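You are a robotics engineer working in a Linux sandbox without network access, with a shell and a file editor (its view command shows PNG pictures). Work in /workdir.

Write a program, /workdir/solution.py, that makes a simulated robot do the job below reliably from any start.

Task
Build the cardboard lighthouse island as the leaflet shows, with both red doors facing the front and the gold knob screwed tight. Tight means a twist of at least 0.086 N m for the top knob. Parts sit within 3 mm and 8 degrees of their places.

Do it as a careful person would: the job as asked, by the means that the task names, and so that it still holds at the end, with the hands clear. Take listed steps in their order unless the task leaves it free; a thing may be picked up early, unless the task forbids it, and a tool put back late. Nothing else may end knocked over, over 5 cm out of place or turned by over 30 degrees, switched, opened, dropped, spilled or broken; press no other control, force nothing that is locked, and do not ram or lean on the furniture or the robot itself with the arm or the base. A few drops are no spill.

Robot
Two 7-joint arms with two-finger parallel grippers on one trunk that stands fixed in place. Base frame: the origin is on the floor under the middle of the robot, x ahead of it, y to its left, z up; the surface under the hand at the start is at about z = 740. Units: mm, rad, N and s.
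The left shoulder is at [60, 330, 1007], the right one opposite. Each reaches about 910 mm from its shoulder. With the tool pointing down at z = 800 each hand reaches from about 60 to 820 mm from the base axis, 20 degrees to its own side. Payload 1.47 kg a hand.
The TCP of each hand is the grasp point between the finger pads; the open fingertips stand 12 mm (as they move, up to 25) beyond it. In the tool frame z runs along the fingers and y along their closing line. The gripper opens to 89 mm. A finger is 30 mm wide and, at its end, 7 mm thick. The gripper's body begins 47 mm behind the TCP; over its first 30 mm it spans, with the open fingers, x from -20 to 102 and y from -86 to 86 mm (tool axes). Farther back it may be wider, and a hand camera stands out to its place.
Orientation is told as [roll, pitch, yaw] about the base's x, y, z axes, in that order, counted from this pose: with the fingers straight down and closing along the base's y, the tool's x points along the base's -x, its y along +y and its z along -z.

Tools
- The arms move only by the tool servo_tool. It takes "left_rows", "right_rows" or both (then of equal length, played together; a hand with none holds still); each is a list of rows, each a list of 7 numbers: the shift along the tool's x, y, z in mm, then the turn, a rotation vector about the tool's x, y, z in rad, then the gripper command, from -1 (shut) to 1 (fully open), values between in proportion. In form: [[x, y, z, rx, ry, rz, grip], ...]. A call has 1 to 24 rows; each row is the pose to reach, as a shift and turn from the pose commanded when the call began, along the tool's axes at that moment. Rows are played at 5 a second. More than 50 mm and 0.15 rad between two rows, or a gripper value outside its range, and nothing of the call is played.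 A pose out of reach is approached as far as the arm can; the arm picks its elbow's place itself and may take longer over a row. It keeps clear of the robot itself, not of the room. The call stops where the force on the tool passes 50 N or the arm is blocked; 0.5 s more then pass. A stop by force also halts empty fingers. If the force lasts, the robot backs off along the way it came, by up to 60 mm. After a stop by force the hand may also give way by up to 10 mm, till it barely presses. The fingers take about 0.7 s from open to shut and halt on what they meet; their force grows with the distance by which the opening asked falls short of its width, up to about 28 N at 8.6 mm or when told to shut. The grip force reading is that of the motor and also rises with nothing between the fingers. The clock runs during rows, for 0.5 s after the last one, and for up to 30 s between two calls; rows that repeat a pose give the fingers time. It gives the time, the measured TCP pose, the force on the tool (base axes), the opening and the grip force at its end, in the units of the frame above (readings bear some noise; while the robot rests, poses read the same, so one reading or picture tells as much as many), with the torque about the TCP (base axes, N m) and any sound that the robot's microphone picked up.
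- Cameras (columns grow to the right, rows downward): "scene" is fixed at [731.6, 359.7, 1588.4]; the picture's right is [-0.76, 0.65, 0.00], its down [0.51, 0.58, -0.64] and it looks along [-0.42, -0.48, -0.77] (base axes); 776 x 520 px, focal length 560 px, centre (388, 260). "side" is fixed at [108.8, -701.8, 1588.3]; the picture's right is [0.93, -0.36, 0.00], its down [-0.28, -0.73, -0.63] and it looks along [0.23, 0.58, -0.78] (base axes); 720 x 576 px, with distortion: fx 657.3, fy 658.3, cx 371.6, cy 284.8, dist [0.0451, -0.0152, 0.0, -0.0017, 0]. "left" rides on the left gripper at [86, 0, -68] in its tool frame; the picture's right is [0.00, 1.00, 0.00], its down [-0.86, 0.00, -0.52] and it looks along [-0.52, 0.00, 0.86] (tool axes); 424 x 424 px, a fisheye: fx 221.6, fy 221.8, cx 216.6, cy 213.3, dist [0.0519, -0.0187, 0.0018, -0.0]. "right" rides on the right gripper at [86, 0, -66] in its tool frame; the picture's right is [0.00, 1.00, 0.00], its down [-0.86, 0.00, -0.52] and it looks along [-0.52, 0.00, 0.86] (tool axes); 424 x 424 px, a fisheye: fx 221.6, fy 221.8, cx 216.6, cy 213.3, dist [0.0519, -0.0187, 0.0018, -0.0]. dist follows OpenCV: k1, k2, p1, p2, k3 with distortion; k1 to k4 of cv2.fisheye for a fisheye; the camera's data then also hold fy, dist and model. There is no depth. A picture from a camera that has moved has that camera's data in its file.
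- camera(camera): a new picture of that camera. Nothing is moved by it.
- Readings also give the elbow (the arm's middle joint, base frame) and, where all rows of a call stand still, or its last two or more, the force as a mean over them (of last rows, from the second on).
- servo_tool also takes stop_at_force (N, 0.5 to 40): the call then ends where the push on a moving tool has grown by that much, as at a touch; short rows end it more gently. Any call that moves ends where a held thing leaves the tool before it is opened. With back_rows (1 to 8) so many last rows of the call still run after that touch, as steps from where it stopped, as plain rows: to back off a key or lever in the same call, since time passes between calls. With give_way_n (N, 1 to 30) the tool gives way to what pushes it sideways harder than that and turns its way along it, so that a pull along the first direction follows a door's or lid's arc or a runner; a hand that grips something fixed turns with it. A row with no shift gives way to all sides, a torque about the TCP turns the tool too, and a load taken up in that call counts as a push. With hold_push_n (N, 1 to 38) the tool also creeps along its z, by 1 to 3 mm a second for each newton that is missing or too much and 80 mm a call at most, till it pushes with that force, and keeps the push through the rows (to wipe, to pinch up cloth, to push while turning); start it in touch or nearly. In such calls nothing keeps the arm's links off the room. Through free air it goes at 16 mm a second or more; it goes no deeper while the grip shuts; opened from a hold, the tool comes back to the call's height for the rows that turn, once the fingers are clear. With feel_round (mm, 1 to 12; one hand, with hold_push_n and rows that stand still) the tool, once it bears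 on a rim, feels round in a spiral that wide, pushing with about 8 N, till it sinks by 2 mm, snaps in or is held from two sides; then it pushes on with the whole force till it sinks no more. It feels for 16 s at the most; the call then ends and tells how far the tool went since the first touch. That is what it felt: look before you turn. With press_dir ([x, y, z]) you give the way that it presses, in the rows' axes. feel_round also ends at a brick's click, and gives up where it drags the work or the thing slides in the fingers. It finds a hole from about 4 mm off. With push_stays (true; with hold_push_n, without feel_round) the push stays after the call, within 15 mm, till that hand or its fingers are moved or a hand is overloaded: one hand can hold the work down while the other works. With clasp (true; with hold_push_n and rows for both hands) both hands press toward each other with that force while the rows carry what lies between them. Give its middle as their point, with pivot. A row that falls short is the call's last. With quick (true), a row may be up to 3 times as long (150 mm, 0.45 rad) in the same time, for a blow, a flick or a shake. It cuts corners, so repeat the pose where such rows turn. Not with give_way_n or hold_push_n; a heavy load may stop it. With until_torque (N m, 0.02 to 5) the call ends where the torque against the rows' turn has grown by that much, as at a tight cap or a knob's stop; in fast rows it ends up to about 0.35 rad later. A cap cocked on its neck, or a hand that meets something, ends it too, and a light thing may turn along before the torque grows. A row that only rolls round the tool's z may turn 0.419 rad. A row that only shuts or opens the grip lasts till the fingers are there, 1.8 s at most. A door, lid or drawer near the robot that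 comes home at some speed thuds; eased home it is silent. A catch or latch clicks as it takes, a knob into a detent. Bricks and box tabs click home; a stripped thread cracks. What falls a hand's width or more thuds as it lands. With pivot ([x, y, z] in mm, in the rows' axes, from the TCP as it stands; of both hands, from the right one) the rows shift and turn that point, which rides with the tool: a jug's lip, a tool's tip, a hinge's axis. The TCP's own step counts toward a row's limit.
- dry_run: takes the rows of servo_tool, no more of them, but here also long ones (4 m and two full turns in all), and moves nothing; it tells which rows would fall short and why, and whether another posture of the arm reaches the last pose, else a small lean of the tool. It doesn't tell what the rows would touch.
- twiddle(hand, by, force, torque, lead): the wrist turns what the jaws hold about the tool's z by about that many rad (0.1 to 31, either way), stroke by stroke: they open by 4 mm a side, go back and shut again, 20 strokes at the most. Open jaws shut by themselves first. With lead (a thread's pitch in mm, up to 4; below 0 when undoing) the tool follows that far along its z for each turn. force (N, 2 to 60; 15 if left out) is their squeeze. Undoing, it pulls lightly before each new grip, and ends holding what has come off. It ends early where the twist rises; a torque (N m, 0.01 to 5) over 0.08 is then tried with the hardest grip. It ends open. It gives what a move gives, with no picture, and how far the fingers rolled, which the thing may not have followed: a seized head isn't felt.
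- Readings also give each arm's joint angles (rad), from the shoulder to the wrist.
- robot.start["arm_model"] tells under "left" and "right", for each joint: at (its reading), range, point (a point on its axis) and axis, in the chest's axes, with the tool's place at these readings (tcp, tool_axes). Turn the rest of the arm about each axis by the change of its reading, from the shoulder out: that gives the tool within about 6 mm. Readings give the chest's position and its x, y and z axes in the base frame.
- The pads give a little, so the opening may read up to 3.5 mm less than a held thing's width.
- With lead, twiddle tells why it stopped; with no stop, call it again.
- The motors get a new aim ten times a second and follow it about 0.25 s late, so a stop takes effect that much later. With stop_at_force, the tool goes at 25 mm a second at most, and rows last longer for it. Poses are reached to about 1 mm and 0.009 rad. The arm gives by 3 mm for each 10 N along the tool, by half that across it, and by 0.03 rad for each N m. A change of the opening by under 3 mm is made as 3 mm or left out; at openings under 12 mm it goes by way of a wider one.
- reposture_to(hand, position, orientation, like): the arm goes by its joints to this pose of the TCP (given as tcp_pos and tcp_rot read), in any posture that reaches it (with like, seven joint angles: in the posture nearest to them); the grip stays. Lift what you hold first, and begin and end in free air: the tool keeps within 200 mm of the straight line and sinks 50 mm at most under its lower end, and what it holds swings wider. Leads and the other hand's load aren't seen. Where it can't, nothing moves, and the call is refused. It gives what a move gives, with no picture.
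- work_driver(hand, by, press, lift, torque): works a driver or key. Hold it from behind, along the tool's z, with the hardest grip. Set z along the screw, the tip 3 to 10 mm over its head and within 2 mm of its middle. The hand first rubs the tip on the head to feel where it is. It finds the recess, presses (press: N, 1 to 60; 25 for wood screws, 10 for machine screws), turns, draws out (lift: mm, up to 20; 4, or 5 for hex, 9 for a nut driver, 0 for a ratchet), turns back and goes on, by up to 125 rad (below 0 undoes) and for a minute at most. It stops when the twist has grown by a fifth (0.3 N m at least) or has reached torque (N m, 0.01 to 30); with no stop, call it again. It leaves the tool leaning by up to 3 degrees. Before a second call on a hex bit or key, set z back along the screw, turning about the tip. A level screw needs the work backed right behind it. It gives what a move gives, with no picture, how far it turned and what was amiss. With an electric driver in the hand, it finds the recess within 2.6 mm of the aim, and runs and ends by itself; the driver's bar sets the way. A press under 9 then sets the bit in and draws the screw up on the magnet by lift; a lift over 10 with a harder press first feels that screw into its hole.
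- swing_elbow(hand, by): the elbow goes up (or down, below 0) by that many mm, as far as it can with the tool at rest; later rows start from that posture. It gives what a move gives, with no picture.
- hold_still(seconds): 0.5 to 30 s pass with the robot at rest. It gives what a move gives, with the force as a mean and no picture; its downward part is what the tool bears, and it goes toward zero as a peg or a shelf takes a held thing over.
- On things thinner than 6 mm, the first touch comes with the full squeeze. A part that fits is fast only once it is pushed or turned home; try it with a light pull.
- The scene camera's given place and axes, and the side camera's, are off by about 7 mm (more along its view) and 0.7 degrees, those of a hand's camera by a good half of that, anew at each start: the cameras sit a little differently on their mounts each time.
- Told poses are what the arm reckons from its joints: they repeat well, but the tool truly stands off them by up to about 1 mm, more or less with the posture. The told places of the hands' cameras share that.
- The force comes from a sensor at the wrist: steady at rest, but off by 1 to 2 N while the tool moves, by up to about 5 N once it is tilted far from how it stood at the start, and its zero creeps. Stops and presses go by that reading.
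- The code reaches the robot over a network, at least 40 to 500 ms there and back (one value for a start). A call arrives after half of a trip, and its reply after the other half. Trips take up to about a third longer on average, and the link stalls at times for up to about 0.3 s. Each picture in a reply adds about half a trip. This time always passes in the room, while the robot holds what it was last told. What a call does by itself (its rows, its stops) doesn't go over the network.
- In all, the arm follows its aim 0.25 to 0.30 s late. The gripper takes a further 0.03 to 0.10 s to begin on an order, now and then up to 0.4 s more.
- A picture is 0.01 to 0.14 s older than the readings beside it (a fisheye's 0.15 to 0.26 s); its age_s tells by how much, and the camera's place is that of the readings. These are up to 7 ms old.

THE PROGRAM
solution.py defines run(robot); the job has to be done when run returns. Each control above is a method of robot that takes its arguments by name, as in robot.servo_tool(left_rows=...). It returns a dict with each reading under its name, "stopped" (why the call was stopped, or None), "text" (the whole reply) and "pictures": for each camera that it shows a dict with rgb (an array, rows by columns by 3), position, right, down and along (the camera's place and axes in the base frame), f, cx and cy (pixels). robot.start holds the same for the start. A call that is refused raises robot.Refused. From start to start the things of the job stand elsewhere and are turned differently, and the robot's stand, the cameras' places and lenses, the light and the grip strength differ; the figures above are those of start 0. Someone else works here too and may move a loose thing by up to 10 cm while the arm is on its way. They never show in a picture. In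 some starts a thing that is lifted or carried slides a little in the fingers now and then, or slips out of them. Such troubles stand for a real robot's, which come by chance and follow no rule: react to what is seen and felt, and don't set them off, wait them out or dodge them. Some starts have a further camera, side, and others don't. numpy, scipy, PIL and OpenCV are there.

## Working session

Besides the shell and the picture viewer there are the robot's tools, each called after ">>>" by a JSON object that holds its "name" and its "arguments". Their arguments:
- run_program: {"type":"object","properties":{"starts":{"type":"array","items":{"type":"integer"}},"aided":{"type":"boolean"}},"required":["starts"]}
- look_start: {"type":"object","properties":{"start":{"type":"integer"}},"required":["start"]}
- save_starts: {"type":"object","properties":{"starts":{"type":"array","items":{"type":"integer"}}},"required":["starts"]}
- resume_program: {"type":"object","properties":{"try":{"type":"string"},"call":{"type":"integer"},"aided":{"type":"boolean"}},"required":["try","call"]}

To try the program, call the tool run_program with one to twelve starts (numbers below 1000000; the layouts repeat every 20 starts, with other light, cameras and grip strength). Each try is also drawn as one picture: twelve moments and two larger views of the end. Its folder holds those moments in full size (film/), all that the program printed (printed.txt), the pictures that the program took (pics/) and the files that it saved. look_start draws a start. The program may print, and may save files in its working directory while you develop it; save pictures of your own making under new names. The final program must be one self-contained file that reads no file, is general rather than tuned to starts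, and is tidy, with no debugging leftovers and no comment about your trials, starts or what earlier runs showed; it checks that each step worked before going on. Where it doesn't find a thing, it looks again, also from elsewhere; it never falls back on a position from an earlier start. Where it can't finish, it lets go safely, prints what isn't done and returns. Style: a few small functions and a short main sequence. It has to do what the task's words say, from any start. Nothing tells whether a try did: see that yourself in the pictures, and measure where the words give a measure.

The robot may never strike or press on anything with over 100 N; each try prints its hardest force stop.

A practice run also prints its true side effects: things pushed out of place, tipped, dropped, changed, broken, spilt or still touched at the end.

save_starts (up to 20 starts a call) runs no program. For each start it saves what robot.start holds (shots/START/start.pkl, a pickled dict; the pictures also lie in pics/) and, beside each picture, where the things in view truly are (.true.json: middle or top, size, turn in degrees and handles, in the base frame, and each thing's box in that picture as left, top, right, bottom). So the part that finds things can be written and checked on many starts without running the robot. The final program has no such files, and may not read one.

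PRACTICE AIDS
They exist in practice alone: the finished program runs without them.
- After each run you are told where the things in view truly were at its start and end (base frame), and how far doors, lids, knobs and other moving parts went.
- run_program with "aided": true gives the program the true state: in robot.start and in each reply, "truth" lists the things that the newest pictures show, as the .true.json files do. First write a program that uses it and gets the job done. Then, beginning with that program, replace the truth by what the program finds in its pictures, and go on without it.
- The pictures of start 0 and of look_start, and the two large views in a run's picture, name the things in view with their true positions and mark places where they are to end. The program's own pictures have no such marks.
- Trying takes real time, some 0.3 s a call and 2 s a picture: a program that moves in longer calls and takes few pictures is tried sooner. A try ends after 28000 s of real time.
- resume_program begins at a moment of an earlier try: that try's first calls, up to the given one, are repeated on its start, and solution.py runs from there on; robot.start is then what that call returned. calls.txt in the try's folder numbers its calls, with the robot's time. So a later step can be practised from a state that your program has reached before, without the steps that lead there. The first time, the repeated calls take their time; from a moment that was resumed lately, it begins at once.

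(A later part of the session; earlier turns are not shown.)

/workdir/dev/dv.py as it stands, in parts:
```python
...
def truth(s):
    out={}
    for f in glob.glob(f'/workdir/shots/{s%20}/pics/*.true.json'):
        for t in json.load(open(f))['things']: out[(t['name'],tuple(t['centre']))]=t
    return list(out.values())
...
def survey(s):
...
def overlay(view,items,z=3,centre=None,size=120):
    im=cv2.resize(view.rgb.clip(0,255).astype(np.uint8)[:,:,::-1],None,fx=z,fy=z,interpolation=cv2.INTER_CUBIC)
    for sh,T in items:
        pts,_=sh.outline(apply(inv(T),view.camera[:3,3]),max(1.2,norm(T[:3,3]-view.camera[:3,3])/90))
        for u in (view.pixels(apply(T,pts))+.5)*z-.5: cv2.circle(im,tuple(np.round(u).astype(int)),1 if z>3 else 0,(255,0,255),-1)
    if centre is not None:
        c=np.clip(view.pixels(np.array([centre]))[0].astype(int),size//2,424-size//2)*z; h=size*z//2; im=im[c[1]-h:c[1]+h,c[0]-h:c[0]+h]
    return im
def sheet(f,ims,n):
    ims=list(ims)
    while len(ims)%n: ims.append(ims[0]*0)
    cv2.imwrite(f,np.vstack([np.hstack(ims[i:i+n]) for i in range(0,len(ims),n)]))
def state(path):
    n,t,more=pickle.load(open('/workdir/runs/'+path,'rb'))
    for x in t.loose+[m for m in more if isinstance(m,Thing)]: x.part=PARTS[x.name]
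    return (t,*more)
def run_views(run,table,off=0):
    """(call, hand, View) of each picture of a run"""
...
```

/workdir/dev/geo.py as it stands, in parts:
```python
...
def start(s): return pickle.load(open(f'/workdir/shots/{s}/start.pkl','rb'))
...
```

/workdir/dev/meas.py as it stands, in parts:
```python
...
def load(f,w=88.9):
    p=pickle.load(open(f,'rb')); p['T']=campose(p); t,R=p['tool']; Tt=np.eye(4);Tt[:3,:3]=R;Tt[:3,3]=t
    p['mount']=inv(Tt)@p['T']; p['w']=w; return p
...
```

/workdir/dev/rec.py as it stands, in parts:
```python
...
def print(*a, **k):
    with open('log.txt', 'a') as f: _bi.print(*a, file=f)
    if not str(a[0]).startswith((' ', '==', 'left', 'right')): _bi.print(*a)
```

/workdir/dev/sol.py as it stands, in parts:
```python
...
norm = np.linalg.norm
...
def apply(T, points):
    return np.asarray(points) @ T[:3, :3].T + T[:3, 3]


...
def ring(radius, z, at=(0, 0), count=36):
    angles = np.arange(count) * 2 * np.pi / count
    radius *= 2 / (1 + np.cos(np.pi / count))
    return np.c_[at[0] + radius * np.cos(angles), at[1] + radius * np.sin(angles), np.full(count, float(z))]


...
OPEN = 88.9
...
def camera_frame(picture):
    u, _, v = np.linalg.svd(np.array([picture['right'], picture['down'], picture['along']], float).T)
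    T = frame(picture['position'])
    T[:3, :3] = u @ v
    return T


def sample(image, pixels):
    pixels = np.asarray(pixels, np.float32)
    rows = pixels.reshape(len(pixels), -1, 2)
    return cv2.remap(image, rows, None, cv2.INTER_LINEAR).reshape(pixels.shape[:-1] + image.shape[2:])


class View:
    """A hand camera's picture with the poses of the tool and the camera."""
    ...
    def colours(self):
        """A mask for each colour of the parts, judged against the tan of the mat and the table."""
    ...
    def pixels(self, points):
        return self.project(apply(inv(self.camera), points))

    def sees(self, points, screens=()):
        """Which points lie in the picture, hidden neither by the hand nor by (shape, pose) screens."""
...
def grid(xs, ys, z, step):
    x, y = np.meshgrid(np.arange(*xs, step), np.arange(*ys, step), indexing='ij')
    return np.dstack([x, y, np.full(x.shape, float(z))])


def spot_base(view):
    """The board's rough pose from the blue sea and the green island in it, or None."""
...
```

```bash
cd /workdir/runs/020_start3; cat log.txt | cut -c1-200 | tail -n +150 | grep -v 'again [a-z ]*\(drum\|disc\|pot\|tree\|roof\)' | head -190
```

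```text
      board 0.81 n 1007 [-1.74  1.63 -0.3 ] [ 0.51 -4.79 -0.12]
      push left 39.4 lowest 39.9 of 107.0 [-0.22 -0.  ] [-0.3, -0.1, -0.1]
      board 0.84 n 964 [ 0.12  0.14 -0.19] [-0.65 -5.68 -0.54]
      seated 0.66 [-0.3   0.69 -0.93] [ 0.03 -0.14  0.58] None
== small white drum 164 391
      again buoy 0.72>0.75 [-0.69 -0.54 -0.42]
      new cottage 0.41 [257.93 141.22 761.98] 47
   plan left cost 0.8 match 0.67 lean 0 wound 187 [ 0.  0. 28.] [305.   91.9 758.7] tilt 0
      grip 37 36.9 18.8 [0.2, -0.3, -0.2]
      held 0.72/0.73 [-0.8  0.4  0.8  0.6  0. ] [-1.   0.4  1.   0.5  0.2] 36.9
      board 0.82 n 1212 [-0.39  0.25  0.02] [-0.14 -5.94  0.58]
      push left 22.8 lowest 22.9 of 91.0 [-0.3   0.08] [0.0, -0.1, 0.1]
      board 0.81 n 1171 [ 0.63 -0.08 -0.37] [-0.46 -5.72 -0.07]
      seated 0.71 [ 0.48 -0.67  0.64] [ 0.06 -0.94  0.54] None
== small red drum 177 415
   plan right cost 0.5 match 0.77 lean 0 wound 180 [ 0.  0. 29.] [ 369.6 -415.2  757.7] tilt 0
      grip 33 32.8 17.6 [0.4, -0.1, -0.2]
      held 0.82/0.83 [ 0.1  0.9 -0.6 -0.3  0. ] [ 0.2  1.  -0.7 -0.3 -0.1] 32.8
      board 0.70 n 1098 [ 0.88 -3.04  1.67] [-7.31  6.56  0.28]
      push left 6.8 lowest 6.5 of 75.0 [0.14 0.27] [0.3, 0.0, -0.2]
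      board 0.72 n 1146 [0.41 0.98 0.93] [-1.49  2.55  1.7 ]
      seated 0.67 [ 0.29 -0.63  0.38] [-0.75 -0.2  -0.31] None
== gallery disc 191 441
   plan left cost 0.3 match 0.76 lean 0 wound 183 [ 0.  0. 24.] [550.8 279.  755.6] tilt 0
      grip 52 50.4 17.0 [0.2, -0.2, -0.4]
      held 0.61/0.36 [-0.4  0.4 -0.3  0.1 -0.1] [ -0.    0.4   2.6 -17.3   0.7] 50.4
      board 0.73 n 1244 [-1.54  1.16  0.59] [ 1.35 -5.15 -1.94]
      push left 0.3 lowest -1.0 of 59.0 [-0.33  0.33] [-2.0, 1.3, 3.3]
      board 0.72 n 1090 [0.19 0.19 0.52] [ 0.64 -5.21 -1.11]
      seated 0.68 [-0.64  0.41 -0.93] [0.28 0.34 0.39] None
== lantern drum 205 469
   plan right cost 0.1 match 0.74 lean 0 wound 187 [ 0.  0. 28.] [ 399.9 -334.   760. ] tilt 0
      grip 30 29.1 16.8 [0.2, 0.0, -0.1]
      held 0.78/0.79 [-0.7  1.1  0.1 -0.1  0. ] [-0.7  1.1  0.1 -0.1  0.2] 29.1
      board 0.80 n 1263 [ 1.82 -2.2   0.99] [0.77 2.36 0.46]
      push left -0.2 lowest -1.0 of 47.0 [-0.03  0.09] [-0.5, -0.3, 2.7]
      board 0.81 n 1287 [-0.31  0.37  1.04] [ 0.28  3.71 -0.39]
      seated 0.61 [0.55 0.56 0.94] [-0.13 -0.05 -0.86] None
== tower roof 219 495
      again boat 0.77>0.78 [-0.37 -0.11 -0.26]
   plan left cost 1.4 match 0.64 lean 0 wound 178 [ 0.  0. 27.] [489.2 136.4 756.5] tilt 0
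      grip 42 41.1 12.4 [-0.1, 0.3, 0.0]
      held 0.53/0.53 [-1.3  0.5  0.7 -0.5 -0. ] [-1.6  0.5  1.  -0.9 -0.4] 41.1
      board 0.71 n 1205 [-1.54  2.18  0.38] [-0.6  -3.93 -0.64]
      push left -1.8 lowest -1.0 of 27.0 [-0.52 -0.71] [-3.3, 1.2, 6.8]
      board 0.73 n 1129 [ 0.27 -0.1   0.17] [-0.32 -4.69  0.89]
      seated 0.56 [-0.11 -0.15 -0.18] [-0.02 -0.21 -0.25] None
== gold knob 234 522
      again buoy 0.75>0.77 [ 1.04 -2.25 -0.35]
      again gold knob 0.46>0.63 [-0.04 -2.29  0.56]
      new cottage 0.40 [ 272.09 -110.45  761.25] 42
   plan right cost 0.3 match 0.63 lean 0 wound 206 [ 0.  0. 38.] [331.7 -46.5 762.3] tilt 0
      grip 24.5 24.4 16.1 [0.1, 0.0, 0.1]
      held 0.73/0.71 [-0.7  0.9 -0.2  0.1  0. ] [-0.8  0.9 -0.   0.2  0.3] 24.4
      board 0.74 n 1305 [ 1.51 -2.37  1.1 ] [ 1.7   1.84 -0.66]
      push left 5.7 lowest -1.0 of 11.0 [-0.23  0.26] [-2.8, -0.9, 7.0]
      push left 3.4 lowest -1.0 of 11.0 [0.07 0.76] [-2.9, -0.2, 6.7]
      board 0.75 n 1397 [-0.41  0.81  1.24] [0.4  0.86 1.79]
      seated 0.66 [ 0.71 -0.02  1.77] [-0.29  0.36 -0.  ] None
      board 0.71 n 1340 [-1.89  2.1  -0.39] [ 0.54 -6.91 -0.98]
      twiddle 12.0 gap 4.8 match 0.61 None [ 0.69  0.04 32.41]
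      board 0.65 n 1320 [-0.22 -0.22 -0.61] [ 2.67 -5.    0.27]
      twiddle 24.0 gap 2.1 match 0.67 None [ 0.8   0.4  33.19]
      board 0.73 n 1187 [ 1.49  1.1  -0.79] [-2.59  0.48  2.7 ]
      twiddle 36.0 gap 0.6 match 0.68 None [-0.29  0.23 32.86]
      board 0.71 n 1175 [-0.29  0.91 -0.76] [-3.59 -0.27  4.98]
      twiddle 37.9 gap 0.6 match 0.65 the twist at the wrist rose to the torque asked for [-0.17 -0.54 33.6 ]
== buoy 272 736
      again buoy 0.77>0.00 [-0.07  0.38  0.01]
      new buoy 0.66 [334.09  53.48 759.58] 0
      again buoy 0.66>0.65 [ 0.97 -0.16  0.58]
      again cottage 0.40>0.00 [-0.1  -1.84 -0.02]
      again cottage 0.41>0.00 [ 2.21  0.92 -0.26]
Trying again: the buoy is no longer where it was.
      again buoy 0.65>0.71 [-0.74  0.54 -0.44]
      new sail 0.31 [266.24  76.41 756.07] 81
   plan left cost 1.0 match 0.71 lean 0 wound 206 [ 0.  0. 29.] [334.3  53.9 759.7] tilt 0
      grip 24 23.7 13.1 [0.1, 0.3, -0.5]
      held 0.62/0.64 [-1.6  0.5  0.7  0.3 -0. ] [-2.1  0.5  1.3  0.8 -0. ] 23.7
      board 0.76 n 561 [-0.59 -0.37 -0.38] [-1.96 -0.57 -0.31]
      push left -1.5 lowest -1.0 of 27.5 [-0.09 -0.5 ] [-0.3, 0.5, 0.0]
      board 0.76 n 559 [-0.05 -0.09 -0.41] [-2.08 -0.58 -0.5 ]
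      seated 0.65 [ 0.06 -0.06  0.13] [ 0.44  0.4  -0.07] None
== boat 294 780
      again boat 0.78>0.72 [-0.25 -0.17 -1.39]
   plan left cost 0.2 match 0.72 lean 0 wound 219 [ 0.  0. 27.] [567.3 158.7 757.6] tilt 0
      grip 26 25.5 13.2 [0.3, 0.1, -0.2]
      held 0.69/0.73 [-1.4  0.4  1.3 -0.8  0.2] [-2.2  0.4  2.2 -1.7  0.3] 25.5
      board 0.78 n 550 [ 0.88 -0.15 -0.62] [-1.12 -2.31  0.02]
      push left -0.7 lowest -1.0 of 12 [-0.16  0.05] [-2.4, 3.5, 8.0]
      board 0.81 n 631 [-0.07  0.25 -0.35] [-1.31 -1.7   0.51]
      seated 0.68 [-0.16 -0.45  0.43] [ 0.45 -0.05 -0.12] None
== cottage 310 808
      again cottage 0.69>0.69 [-0.07  0.46 -0.44]
      again cottage 0.69>0.75 [-0.78  0.56  0.4 ]
   plan right cost 0.2 match 0.75 lean 0 wound 84 [ 0. -0. 29.] [ 399.4 -223.6  762.9] tilt 0
      grip 34 33.5 13.1 [0.7, -0.2, 0.1]
      held 0.78/0.67 [-0.5  1.1  0.7 -1.1 -0. ] [-0.8  1.1  1.6 -4.2 -0.1] 33.5
      board 0.78 n 740 [ 0.31 -2.37  1.62] [-0.22 -2.56  1.1 ]
      push left 0.2 lowest -1.0 of 52 [0.17 0.14] [-1.4, -0.1, 3.5]
      board 0.76 n 850 [ 0.88 -0.42  1.86] [-1.45 -2.73 -1.01]
      seated 0.71 [ 0.28 -0.52  1.02] [0.99 0.47 0.12] None
== sail 327 844
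      again sail 0.52>0.28 [ 0.49 -1.11  0.34]
      new fir tree 0.54 [ 465.33 -419.28  772.97] 2
Trying again: the sail is no longer where it was.
      again sail 0.34>0.01 [-0.21  0.17 -0.2 ]
      again sail 0.31>0.00 [ 1.97 -0.35 -0.02]
Trying again: the sail is no longer where it was.
      new chimney pot 0.45 [ 347.98 -178.12  756.74] 0
      new sail 0.47 [624.28 -50.35 752.93] 101
Trying again: no grasp reaches the sail.
Trying again: no grasp reaches the sail.
Trying again: no grasp reaches the sail.
Trying again: no grasp reaches the sail.
Trying again: no grasp reaches the sail.
Stopping: the sail could not be set. Not done: sail, cottage roof, fir tree, fir tree, chimney pot, chimney pot
```

```bash
cd /workdir/dev; cat > t1.py <<'E'
from dv import *
t,=state('020_start3/state_20.pkl')
V=run_views('020_start3',t)
print([(i,h) for i,h,v in V if 40<i<56 or i>326])
foot=[x for x in t.loose if x.name=='tower foot'][0]; sail=[x for x in t.loose if x.name=='sail'][0]
ims=[]
for i,h,v in [x for x in V if 40<x[0]<50][:2]:
    ims.append(overlay(v,[(foot.part,foot.pose)],2,foot.middle,212))
    m=cv2.resize(v.colours['pale'],None,fx=1,fy=1); ims.append(np.dstack([m*255]*3).astype(np.uint8))
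for i,h,v in [x for x in V if x[0]>326][:4]:
    ims.append(overlay(v,[(sail.part,sail.pose)],2,sail.middle,212))
    ims.append(np.dstack([v.colours['pale']*255]*3).astype(np.uint8))
sheet('/workdir/v/a.png',ims,4)
E
python3 t1.py
```

```text
[(42, 'left'), (44, 'left'), (46, 'left'), (48, 'left'), (50, 'left'), (53, 'left'), (55, 'left'), (327, 'right'), (329, 'right'), (331, 'right'), (333, 'right'), (335, 'right'), (337, 'right'), (341, 'right'), (343, 'right'), (347, 'left'), (349, 'left'), (351, 'left'), (355, 'left'), (357, 'left'), (359, 'left'), (361, 'left'), (363, 'left'), (365, 'left'), (367, 'left'), (370, 'left'), (373, 'right'), (375, 'right'), (379, 'right'), (381, 'right'), (385, 'right'), (387, 'right'), (391, 'right'), (393, 'right'), (397, 'right'), (399, 'right')]
```

View /workdir/v/a.png

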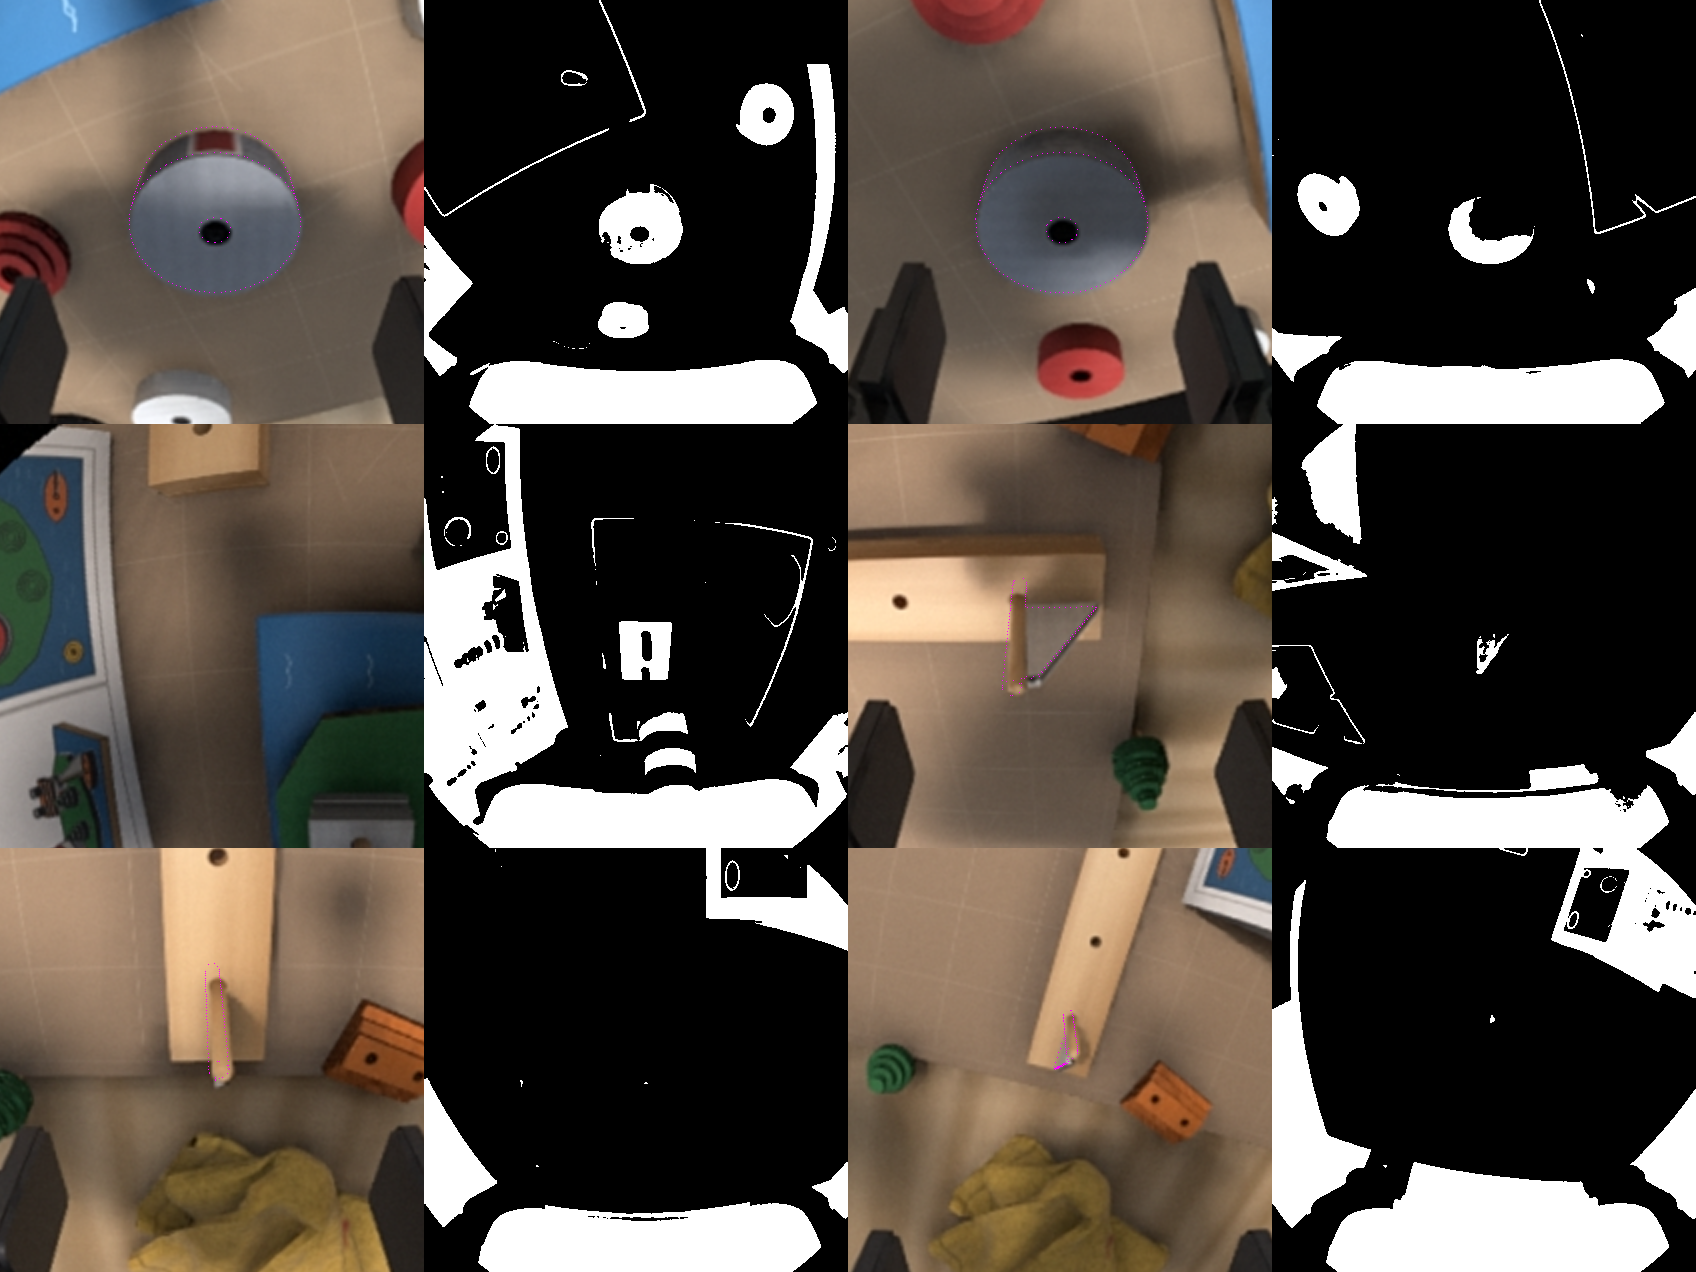

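```bash
cd /workdir/dev; cat > t2.py <<'E'
from dv import *
def tone_of(v):
    smooth = cv2.GaussianBlur(v.rgb, (0, 0), 0.7)
    red, green, blue = np.moveaxis(np.log(smooth + 4) + 0.45 * (smooth / 255) ** 6, -1, 0)
    tone, tan = np.dstack([red - green, green - blue, (red + green + blue) / 3]), np.array([0.16, 0.16, 5])
    for spread in (0.13, 0.08):
        near = tone[(norm(tone[..., :2] - tan[:2], axis=-1) < spread) & (tone[..., 2] > 3.8)]
        tan = np.median(near, 0) if len(near) > 3000 else tan
    return tone-tan,tan
t,=state('020_start3/state_20.pkl')
V=run_views('020_start3',t)
import collections
for name in ['sail','tower foot','gallery disc','chimney pot','large white drum','cottage']:
    x=[x for x in t.loose if x.name==name][0]
    print(name)
    for i,h,v in V:
        if name!='sail' and i>{'tower foot':100,'gallery disc':195,'chimney pot':400,'large white drum':112,'cottage':315}[name]: continue
        if name=='sail': pts=apply(x.pose,np.array([(0,-y,z) for y in range(6,26,2) for z in range(26,60,3) if y<30-(z-22)*.55-2]))
        else: pts=apply(x.pose,np.vstack([ring(r,x.part.height) for r in np.linspace(max(6,x.part.corners[:,0].max()*.4),x.part.corners[:,0].max()*.8,3)]))
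        if v.sees(pts,t.screens).mean()<.9: continue
        px=v.pixels(pts)
        if np.ptp(px,axis=0).min()<7 or norm(v.camera[:3,3]-x.middle)>300: continue
        tone,tan=tone_of(v); s=sample(tone.astype(np.float32),px[:,None])[:,0]
        print('  ',i,h,round(norm(v.camera[:3,3]-x.middle)),np.percentile(s,[10,50,90],axis=0).T.round(2).tolist(),tan.round(2))
E
python3 t2.py | cut -c1-150 | awk 'NR<200' | awk '/^[a-z]/{n=0} {n++; if(n<12)print}'
```

```text
sail
   18 right 300 [[-0.13, -0.11, -0.07], [-0.16, -0.16, -0.11], [0.15, 0.17, 0.19]] [0.21 0.22 4.89]
   139 right 212 [[-0.12, -0.09, -0.02], [-0.13, -0.11, -0.03], [0.03, 0.13, 0.2]] [0.19 0.19 4.75]
   329 right 159 [[-0.08, -0.08, -0.07], [-0.11, -0.1, -0.1], [-0.2, -0.11, -0.07]] [0.2  0.22 4.81]
   335 right 258 [[-0.07, -0.06, -0.05], [-0.1, -0.08, -0.07], [-0.25, -0.2, -0.15]] [0.21 0.22 4.84]
tower foot
   42 left 158 [[-0.27, -0.26, -0.22], [-0.32, -0.31, -0.26], [-0.54, -0.5, -0.05]] [0.19 0.2  5.06]
   44 left 157 [[-0.25, -0.23, -0.21], [-0.3, -0.28, -0.26], [-0.69, -0.53, -0.22]] [0.17 0.19 4.94]
   46 left 256 [[-0.23, -0.21, -0.2], [-0.29, -0.27, -0.26], [-0.33, -0.2, -0.05]] [0.17 0.19 4.93]
   48 left 256 [[-0.25, -0.25, -0.23], [-0.32, -0.31, -0.29], [-0.47, -0.45, -0.39]] [0.17 0.19 4.98]
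   50 left 256 [[-0.24, -0.24, -0.22], [-0.31, -0.3, -0.29], [-0.41, -0.39, -0.35]] [0.16 0.18 4.75]
   53 left 159 [[-0.26, -0.25, -0.21], [-0.32, -0.31, -0.26], [-0.53, -0.49, -0.06]] [0.18 0.19 4.97]
   55 left 157 [[-0.24, -0.23, -0.22], [-0.3, -0.28, -0.27], [-0.69, -0.54, -0.23]] [0.17 0.19 4.94]
   57 left 256 [[-0.22, -0.2, -0.19], [-0.29, -0.27, -0.25], [-0.32, -0.18, -0.03]] [0.16 0.19 4.8 ]
   59 left 256 [[-0.26, -0.25, -0.24], [-0.32, -0.31, -0.29], [-0.48, -0.45, -0.38]] [0.18 0.19 5.03]
   61 left 256 [[-0.24, -0.24, -0.23], [-0.31, -0.3, -0.29], [-0.42, -0.39, -0.37]] [0.16 0.18 4.85]
gallery disc
   112 left 141 [[-0.26, -0.24, -0.22], [-0.34, -0.32, -0.29], [-1.32, -1.16, -0.97]] [0.19 0.2  5.09]
   194 left 156 [[-0.25, -0.22, -0.19], [-0.35, -0.3, -0.25], [-1.44, -1.12, -0.73]] [0.18 0.2  5.07]
chimney pot
   48 left 291 [[-0.18, -0.14, -0.08], [-0.26, -0.2, -0.14], [-1.07, -0.79, -0.56]] [0.17 0.19 4.98]
   50 left 296 [[-0.17, -0.1, -0.09], [-0.25, -0.16, -0.14], [-0.83, -0.59, -0.51]] [0.16 0.18 4.75]
   59 left 291 [[-0.19, -0.14, -0.09], [-0.26, -0.2, -0.14], [-1.04, -0.76, -0.56]] [0.18 0.19 5.03]
   61 left 297 [[-0.18, -0.11, -0.1], [-0.25, -0.17, -0.16], [-0.84, -0.58, -0.52]] [0.16 0.18 4.85]
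   70 left 292 [[-0.19, -0.12, -0.07], [-0.26, -0.2, -0.12], [-0.95, -0.73, -0.47]] [0.17 0.19 4.98]
   72 left 298 [[-0.17, -0.1, -0.09], [-0.24, -0.16, -0.15], [-0.78, -0.55, -0.5]] [0.16 0.18 4.8 ]
   81 left 291 [[-0.18, -0.14, -0.09], [-0.26, -0.21, -0.13], [-1.07, -0.77, -0.52]] [0.18 0.19 5.03]
   83 left 297 [[-0.17, -0.11, -0.08], [-0.25, -0.17, -0.15], [-0.83, -0.58, -0.52]] [0.16 0.18 4.81]
   92 left 292 [[-0.2, -0.15, -0.1], [-0.26, -0.22, -0.13], [-1.02, -0.76, -0.5]] [0.19 0.2  5.09]
   94 left 297 [[-0.17, -0.11, -0.08], [-0.25, -0.18, -0.15], [-0.9, -0.63, -0.53]] [0.16 0.18 4.8 ]
large white drum
   42 left 255 [[-0.21, -0.21, -0.2], [-0.26, -0.23, -0.21], [0.55, 0.71, 0.87]] [0.19 0.2  5.06]
   44 left 197 [[-0.2, -0.19, -0.18], [-0.23, -0.22, -0.21], [0.56, 0.7, 0.81]] [0.17 0.19 4.94]
   48 left 288 [[-0.2, -0.19, -0.19], [-0.24, -0.22, -0.21], [0.38, 0.51, 0.65]] [0.17 0.19 4.98]
   50 left 247 [[-0.18, -0.18, -0.17], [-0.21, -0.21, -0.2], [0.33, 0.38, 0.47]] [0.16 0.18 4.75]
   53 left 257 [[-0.2, -0.19, -0.19], [-0.24, -0.22, -0.21], [0.51, 0.63, 0.75]] [0.18 0.19 4.97]
   55 left 197 [[-0.2, -0.19, -0.18], [-0.24, -0.22, -0.21], [0.56, 0.71, 0.82]] [0.17 0.19 4.94]
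   59 left 288 [[-0.21, -0.2, -0.2], [-0.25, -0.23, -0.22], [0.37, 0.53, 0.7]] [0.18 0.19 5.03]
   61 left 249 [[-0.19, -0.18, -0.18], [-0.22, -0.21, -0.2], [0.35, 0.42, 0.52]] [0.16 0.18 4.85]
   64 left 255 [[-0.2, -0.2, -0.19], [-0.23, -0.22, -0.21], [0.46, 0.6, 0.76]] [0.18 0.19 4.99]
   66 left 197 [[-0.2, -0.19, -0.19], [-0.24, -0.23, -0.22], [0.63, 0.75, 0.84]] [0.18 0.19 4.96]
cottage
   126 right 241 [[-0.18, -0.17, -0.15], [-0.25, -0.22, -0.2], [0.53, 0.82, 0.93]] [0.22 0.21 5.01]
   139 right 179 [[-0.14, -0.13, -0.11], [-0.22, -0.2, -0.19], [0.91, 1.1, 1.22]] [0.19 0.19 4.75]
   180 right 253 [[-0.21, -0.2, -0.19], [-0.22, -0.22, -0.21], [1.0, 1.13, 1.13]] [0.21 0.21 4.87]
   208 right 185 [[-0.18, -0.17, -0.16], [-0.26, -0.25, -0.23], [0.97, 1.01, 1.03]] [0.21 0.21 4.9 ]
   237 right 270 [[-0.25, -0.24, -0.22], [-0.22, -0.22, -0.21], [0.64, 0.85, 0.86]] [0.24 0.22 5.15]
   303 left 137 [[-0.19, -0.18, -0.17], [-0.23, -0.21, -0.18], [0.65, 0.9, 0.94]] [0.19 0.2  5.  ]
   310 left 157 [[-0.19, -0.18, -0.17], [-0.23, -0.22, -0.21], [0.75, 0.81, 0.84]] [0.18 0.19 4.91]
   313 right 161 [[-0.21, -0.2, -0.2], [-0.24, -0.24, -0.23], [-0.0, 0.09, 0.11]] [0.2  0.2  4.77]
   315 right 161 [[-0.23, -0.21, -0.18], [-0.25, -0.22, -0.2], [-0.03, 0.04, 0.38]] [0.22 0.2  5.01]
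```

```bash
cd /workdir/dev; cat > t3.py <<'E'
from dv import *
import pickle
for s in range(20):
    st=pickle.load(open(f'/workdir/shots/{s}/start.pkl','rb'))
    b=None
    for n in ('left','right'):
        p=st['pictures'][n]; v=View(p,camera_frame(p),np.eye(4),OPEN); q=spot_base(v)
        if q is not None: b=q
    T=truth(s)
    if b is None: print(s,'no base'); continue
    P=np.array([t['centre'] for t in T])-b[:3,3]
    print(s,b[:2,3].round(),len(T),'x',P[:,0].min().round(),P[:,0].max().round(),'y',P[:,1].min().round(),P[:,1].max().round(),'min abs x',(P[:,0]+b[0,3]).min().round(), [(t['name'],p[:2].round().tolist()) for t,p in zip(T,P) if p[0]>120 and abs(p[1])<260])
E
python3 t3.py
```

```text
0 [ 417. -105.] 16 x -180.0 192.0 y -329.0 328.0 min abs x 237.0 []
1 [ 618. -102.] 16 x -173.0 181.0 y -371.0 329.0 min abs x 445.0 [('chimney pot', [140.0, 256.0]), ('fir tree', [176.0, -252.0])]
2 [514.  -2.] 16 x -200.0 131.0 y -328.0 334.0 min abs x 314.0 []
3 [466. -57.] 16 x -182.0 196.0 y -361.0 335.0 min abs x 283.0 []
4 [509.  -8.] 16 x -184.0 208.0 y -368.0 332.0 min abs x 325.0 [('chimney pot', [131.0, -70.0]), ('fir tree', [190.0, -238.0])]
5 [ 417. -110.] 16 x -202.0 48.0 y -412.0 321.0 min abs x 215.0 []
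6 [610. -60.] 16 x -166.0 202.0 y -353.0 345.0 min abs x 443.0 []
7 [515. -57.] 16 x -170.0 181.0 y -320.0 344.0 min abs x 345.0 [('chimney pot', [125.0, -150.0])]
8 [458.  -6.] 16 x -180.0 142.0 y -368.0 344.0 min abs x 278.0 []
9 [ 470. -156.] 16 x -190.0 105.0 y -357.0 337.0 min abs x 280.0 []
10 [ 414. -105.] 16 x -182.0 173.0 y -354.0 320.0 min abs x 232.0 [('chimney pot', [125.0, 253.0])]
11 [460.  42.] 16 x -181.0 133.0 y -413.0 325.0 min abs x 279.0 [('chimney pot', [133.0, 99.0]), ('fir tree', [124.0, -76.0])]
12 [ 513. -159.] 16 x -189.0 119.0 y -363.0 346.0 min abs x 324.0 []
13 [ 464. -105.] 16 x -186.0 140.0 y -369.0 344.0 min abs x 278.0 [('fir tree', [140.0, -116.0])]
14 [564. -58.] 16 x -190.0 111.0 y -362.0 330.0 min abs x 374.0 []
15 [566.  -2.] 16 x -185.0 127.0 y -369.0 325.0 min abs x 381.0 [('chimney pot', [127.0, 126.0])]
16 [570. -54.] 16 x -188.0 178.0 y -374.0 341.0 min abs x 382.0 []
17 [515.  -9.] 16 x -188.0 174.0 y -362.0 342.0 min abs x 327.0 []
18 [ 566. -105.] 16 x -190.0 185.0 y -372.0 316.0 min abs x 376.0 []
19 [509. -10.] 16 x -162.0 172.0 y -362.0 344.0 min abs x 347.0 []
```

```bash
cd /workdir/dev; cat > t4.py <<'E'
from dv import *
ims=[]
for s in (0,1,3,4,11,12,14,19):
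    board,views=survey(s)
    g=apply(board,grid((-300,360),(-560,560),-9,2))
    pts=g.reshape(-1,3)
    w=np.array([v.sees(pts)/norm(pts-v.camera[:3,3],axis=1)**8 for v in views]); w=(w/(w.sum(0)+1e-30)).reshape(len(views),*g.shape[:2])
    im=sum(a[...,None]*sample(v.rgb,v.pixels(g)) for a,v in zip(w,views)).clip(0,255).astype(np.uint8)[:,:,::-1].copy()
    for x in (-250,-205): im[(x+300)//2,::6]=(255,0,255)
    ims.append(im[::-1,::-1])
sheet('/workdir/v/a.png',ims,3)
E
python3 t4.py
```

```text
(no output)
```

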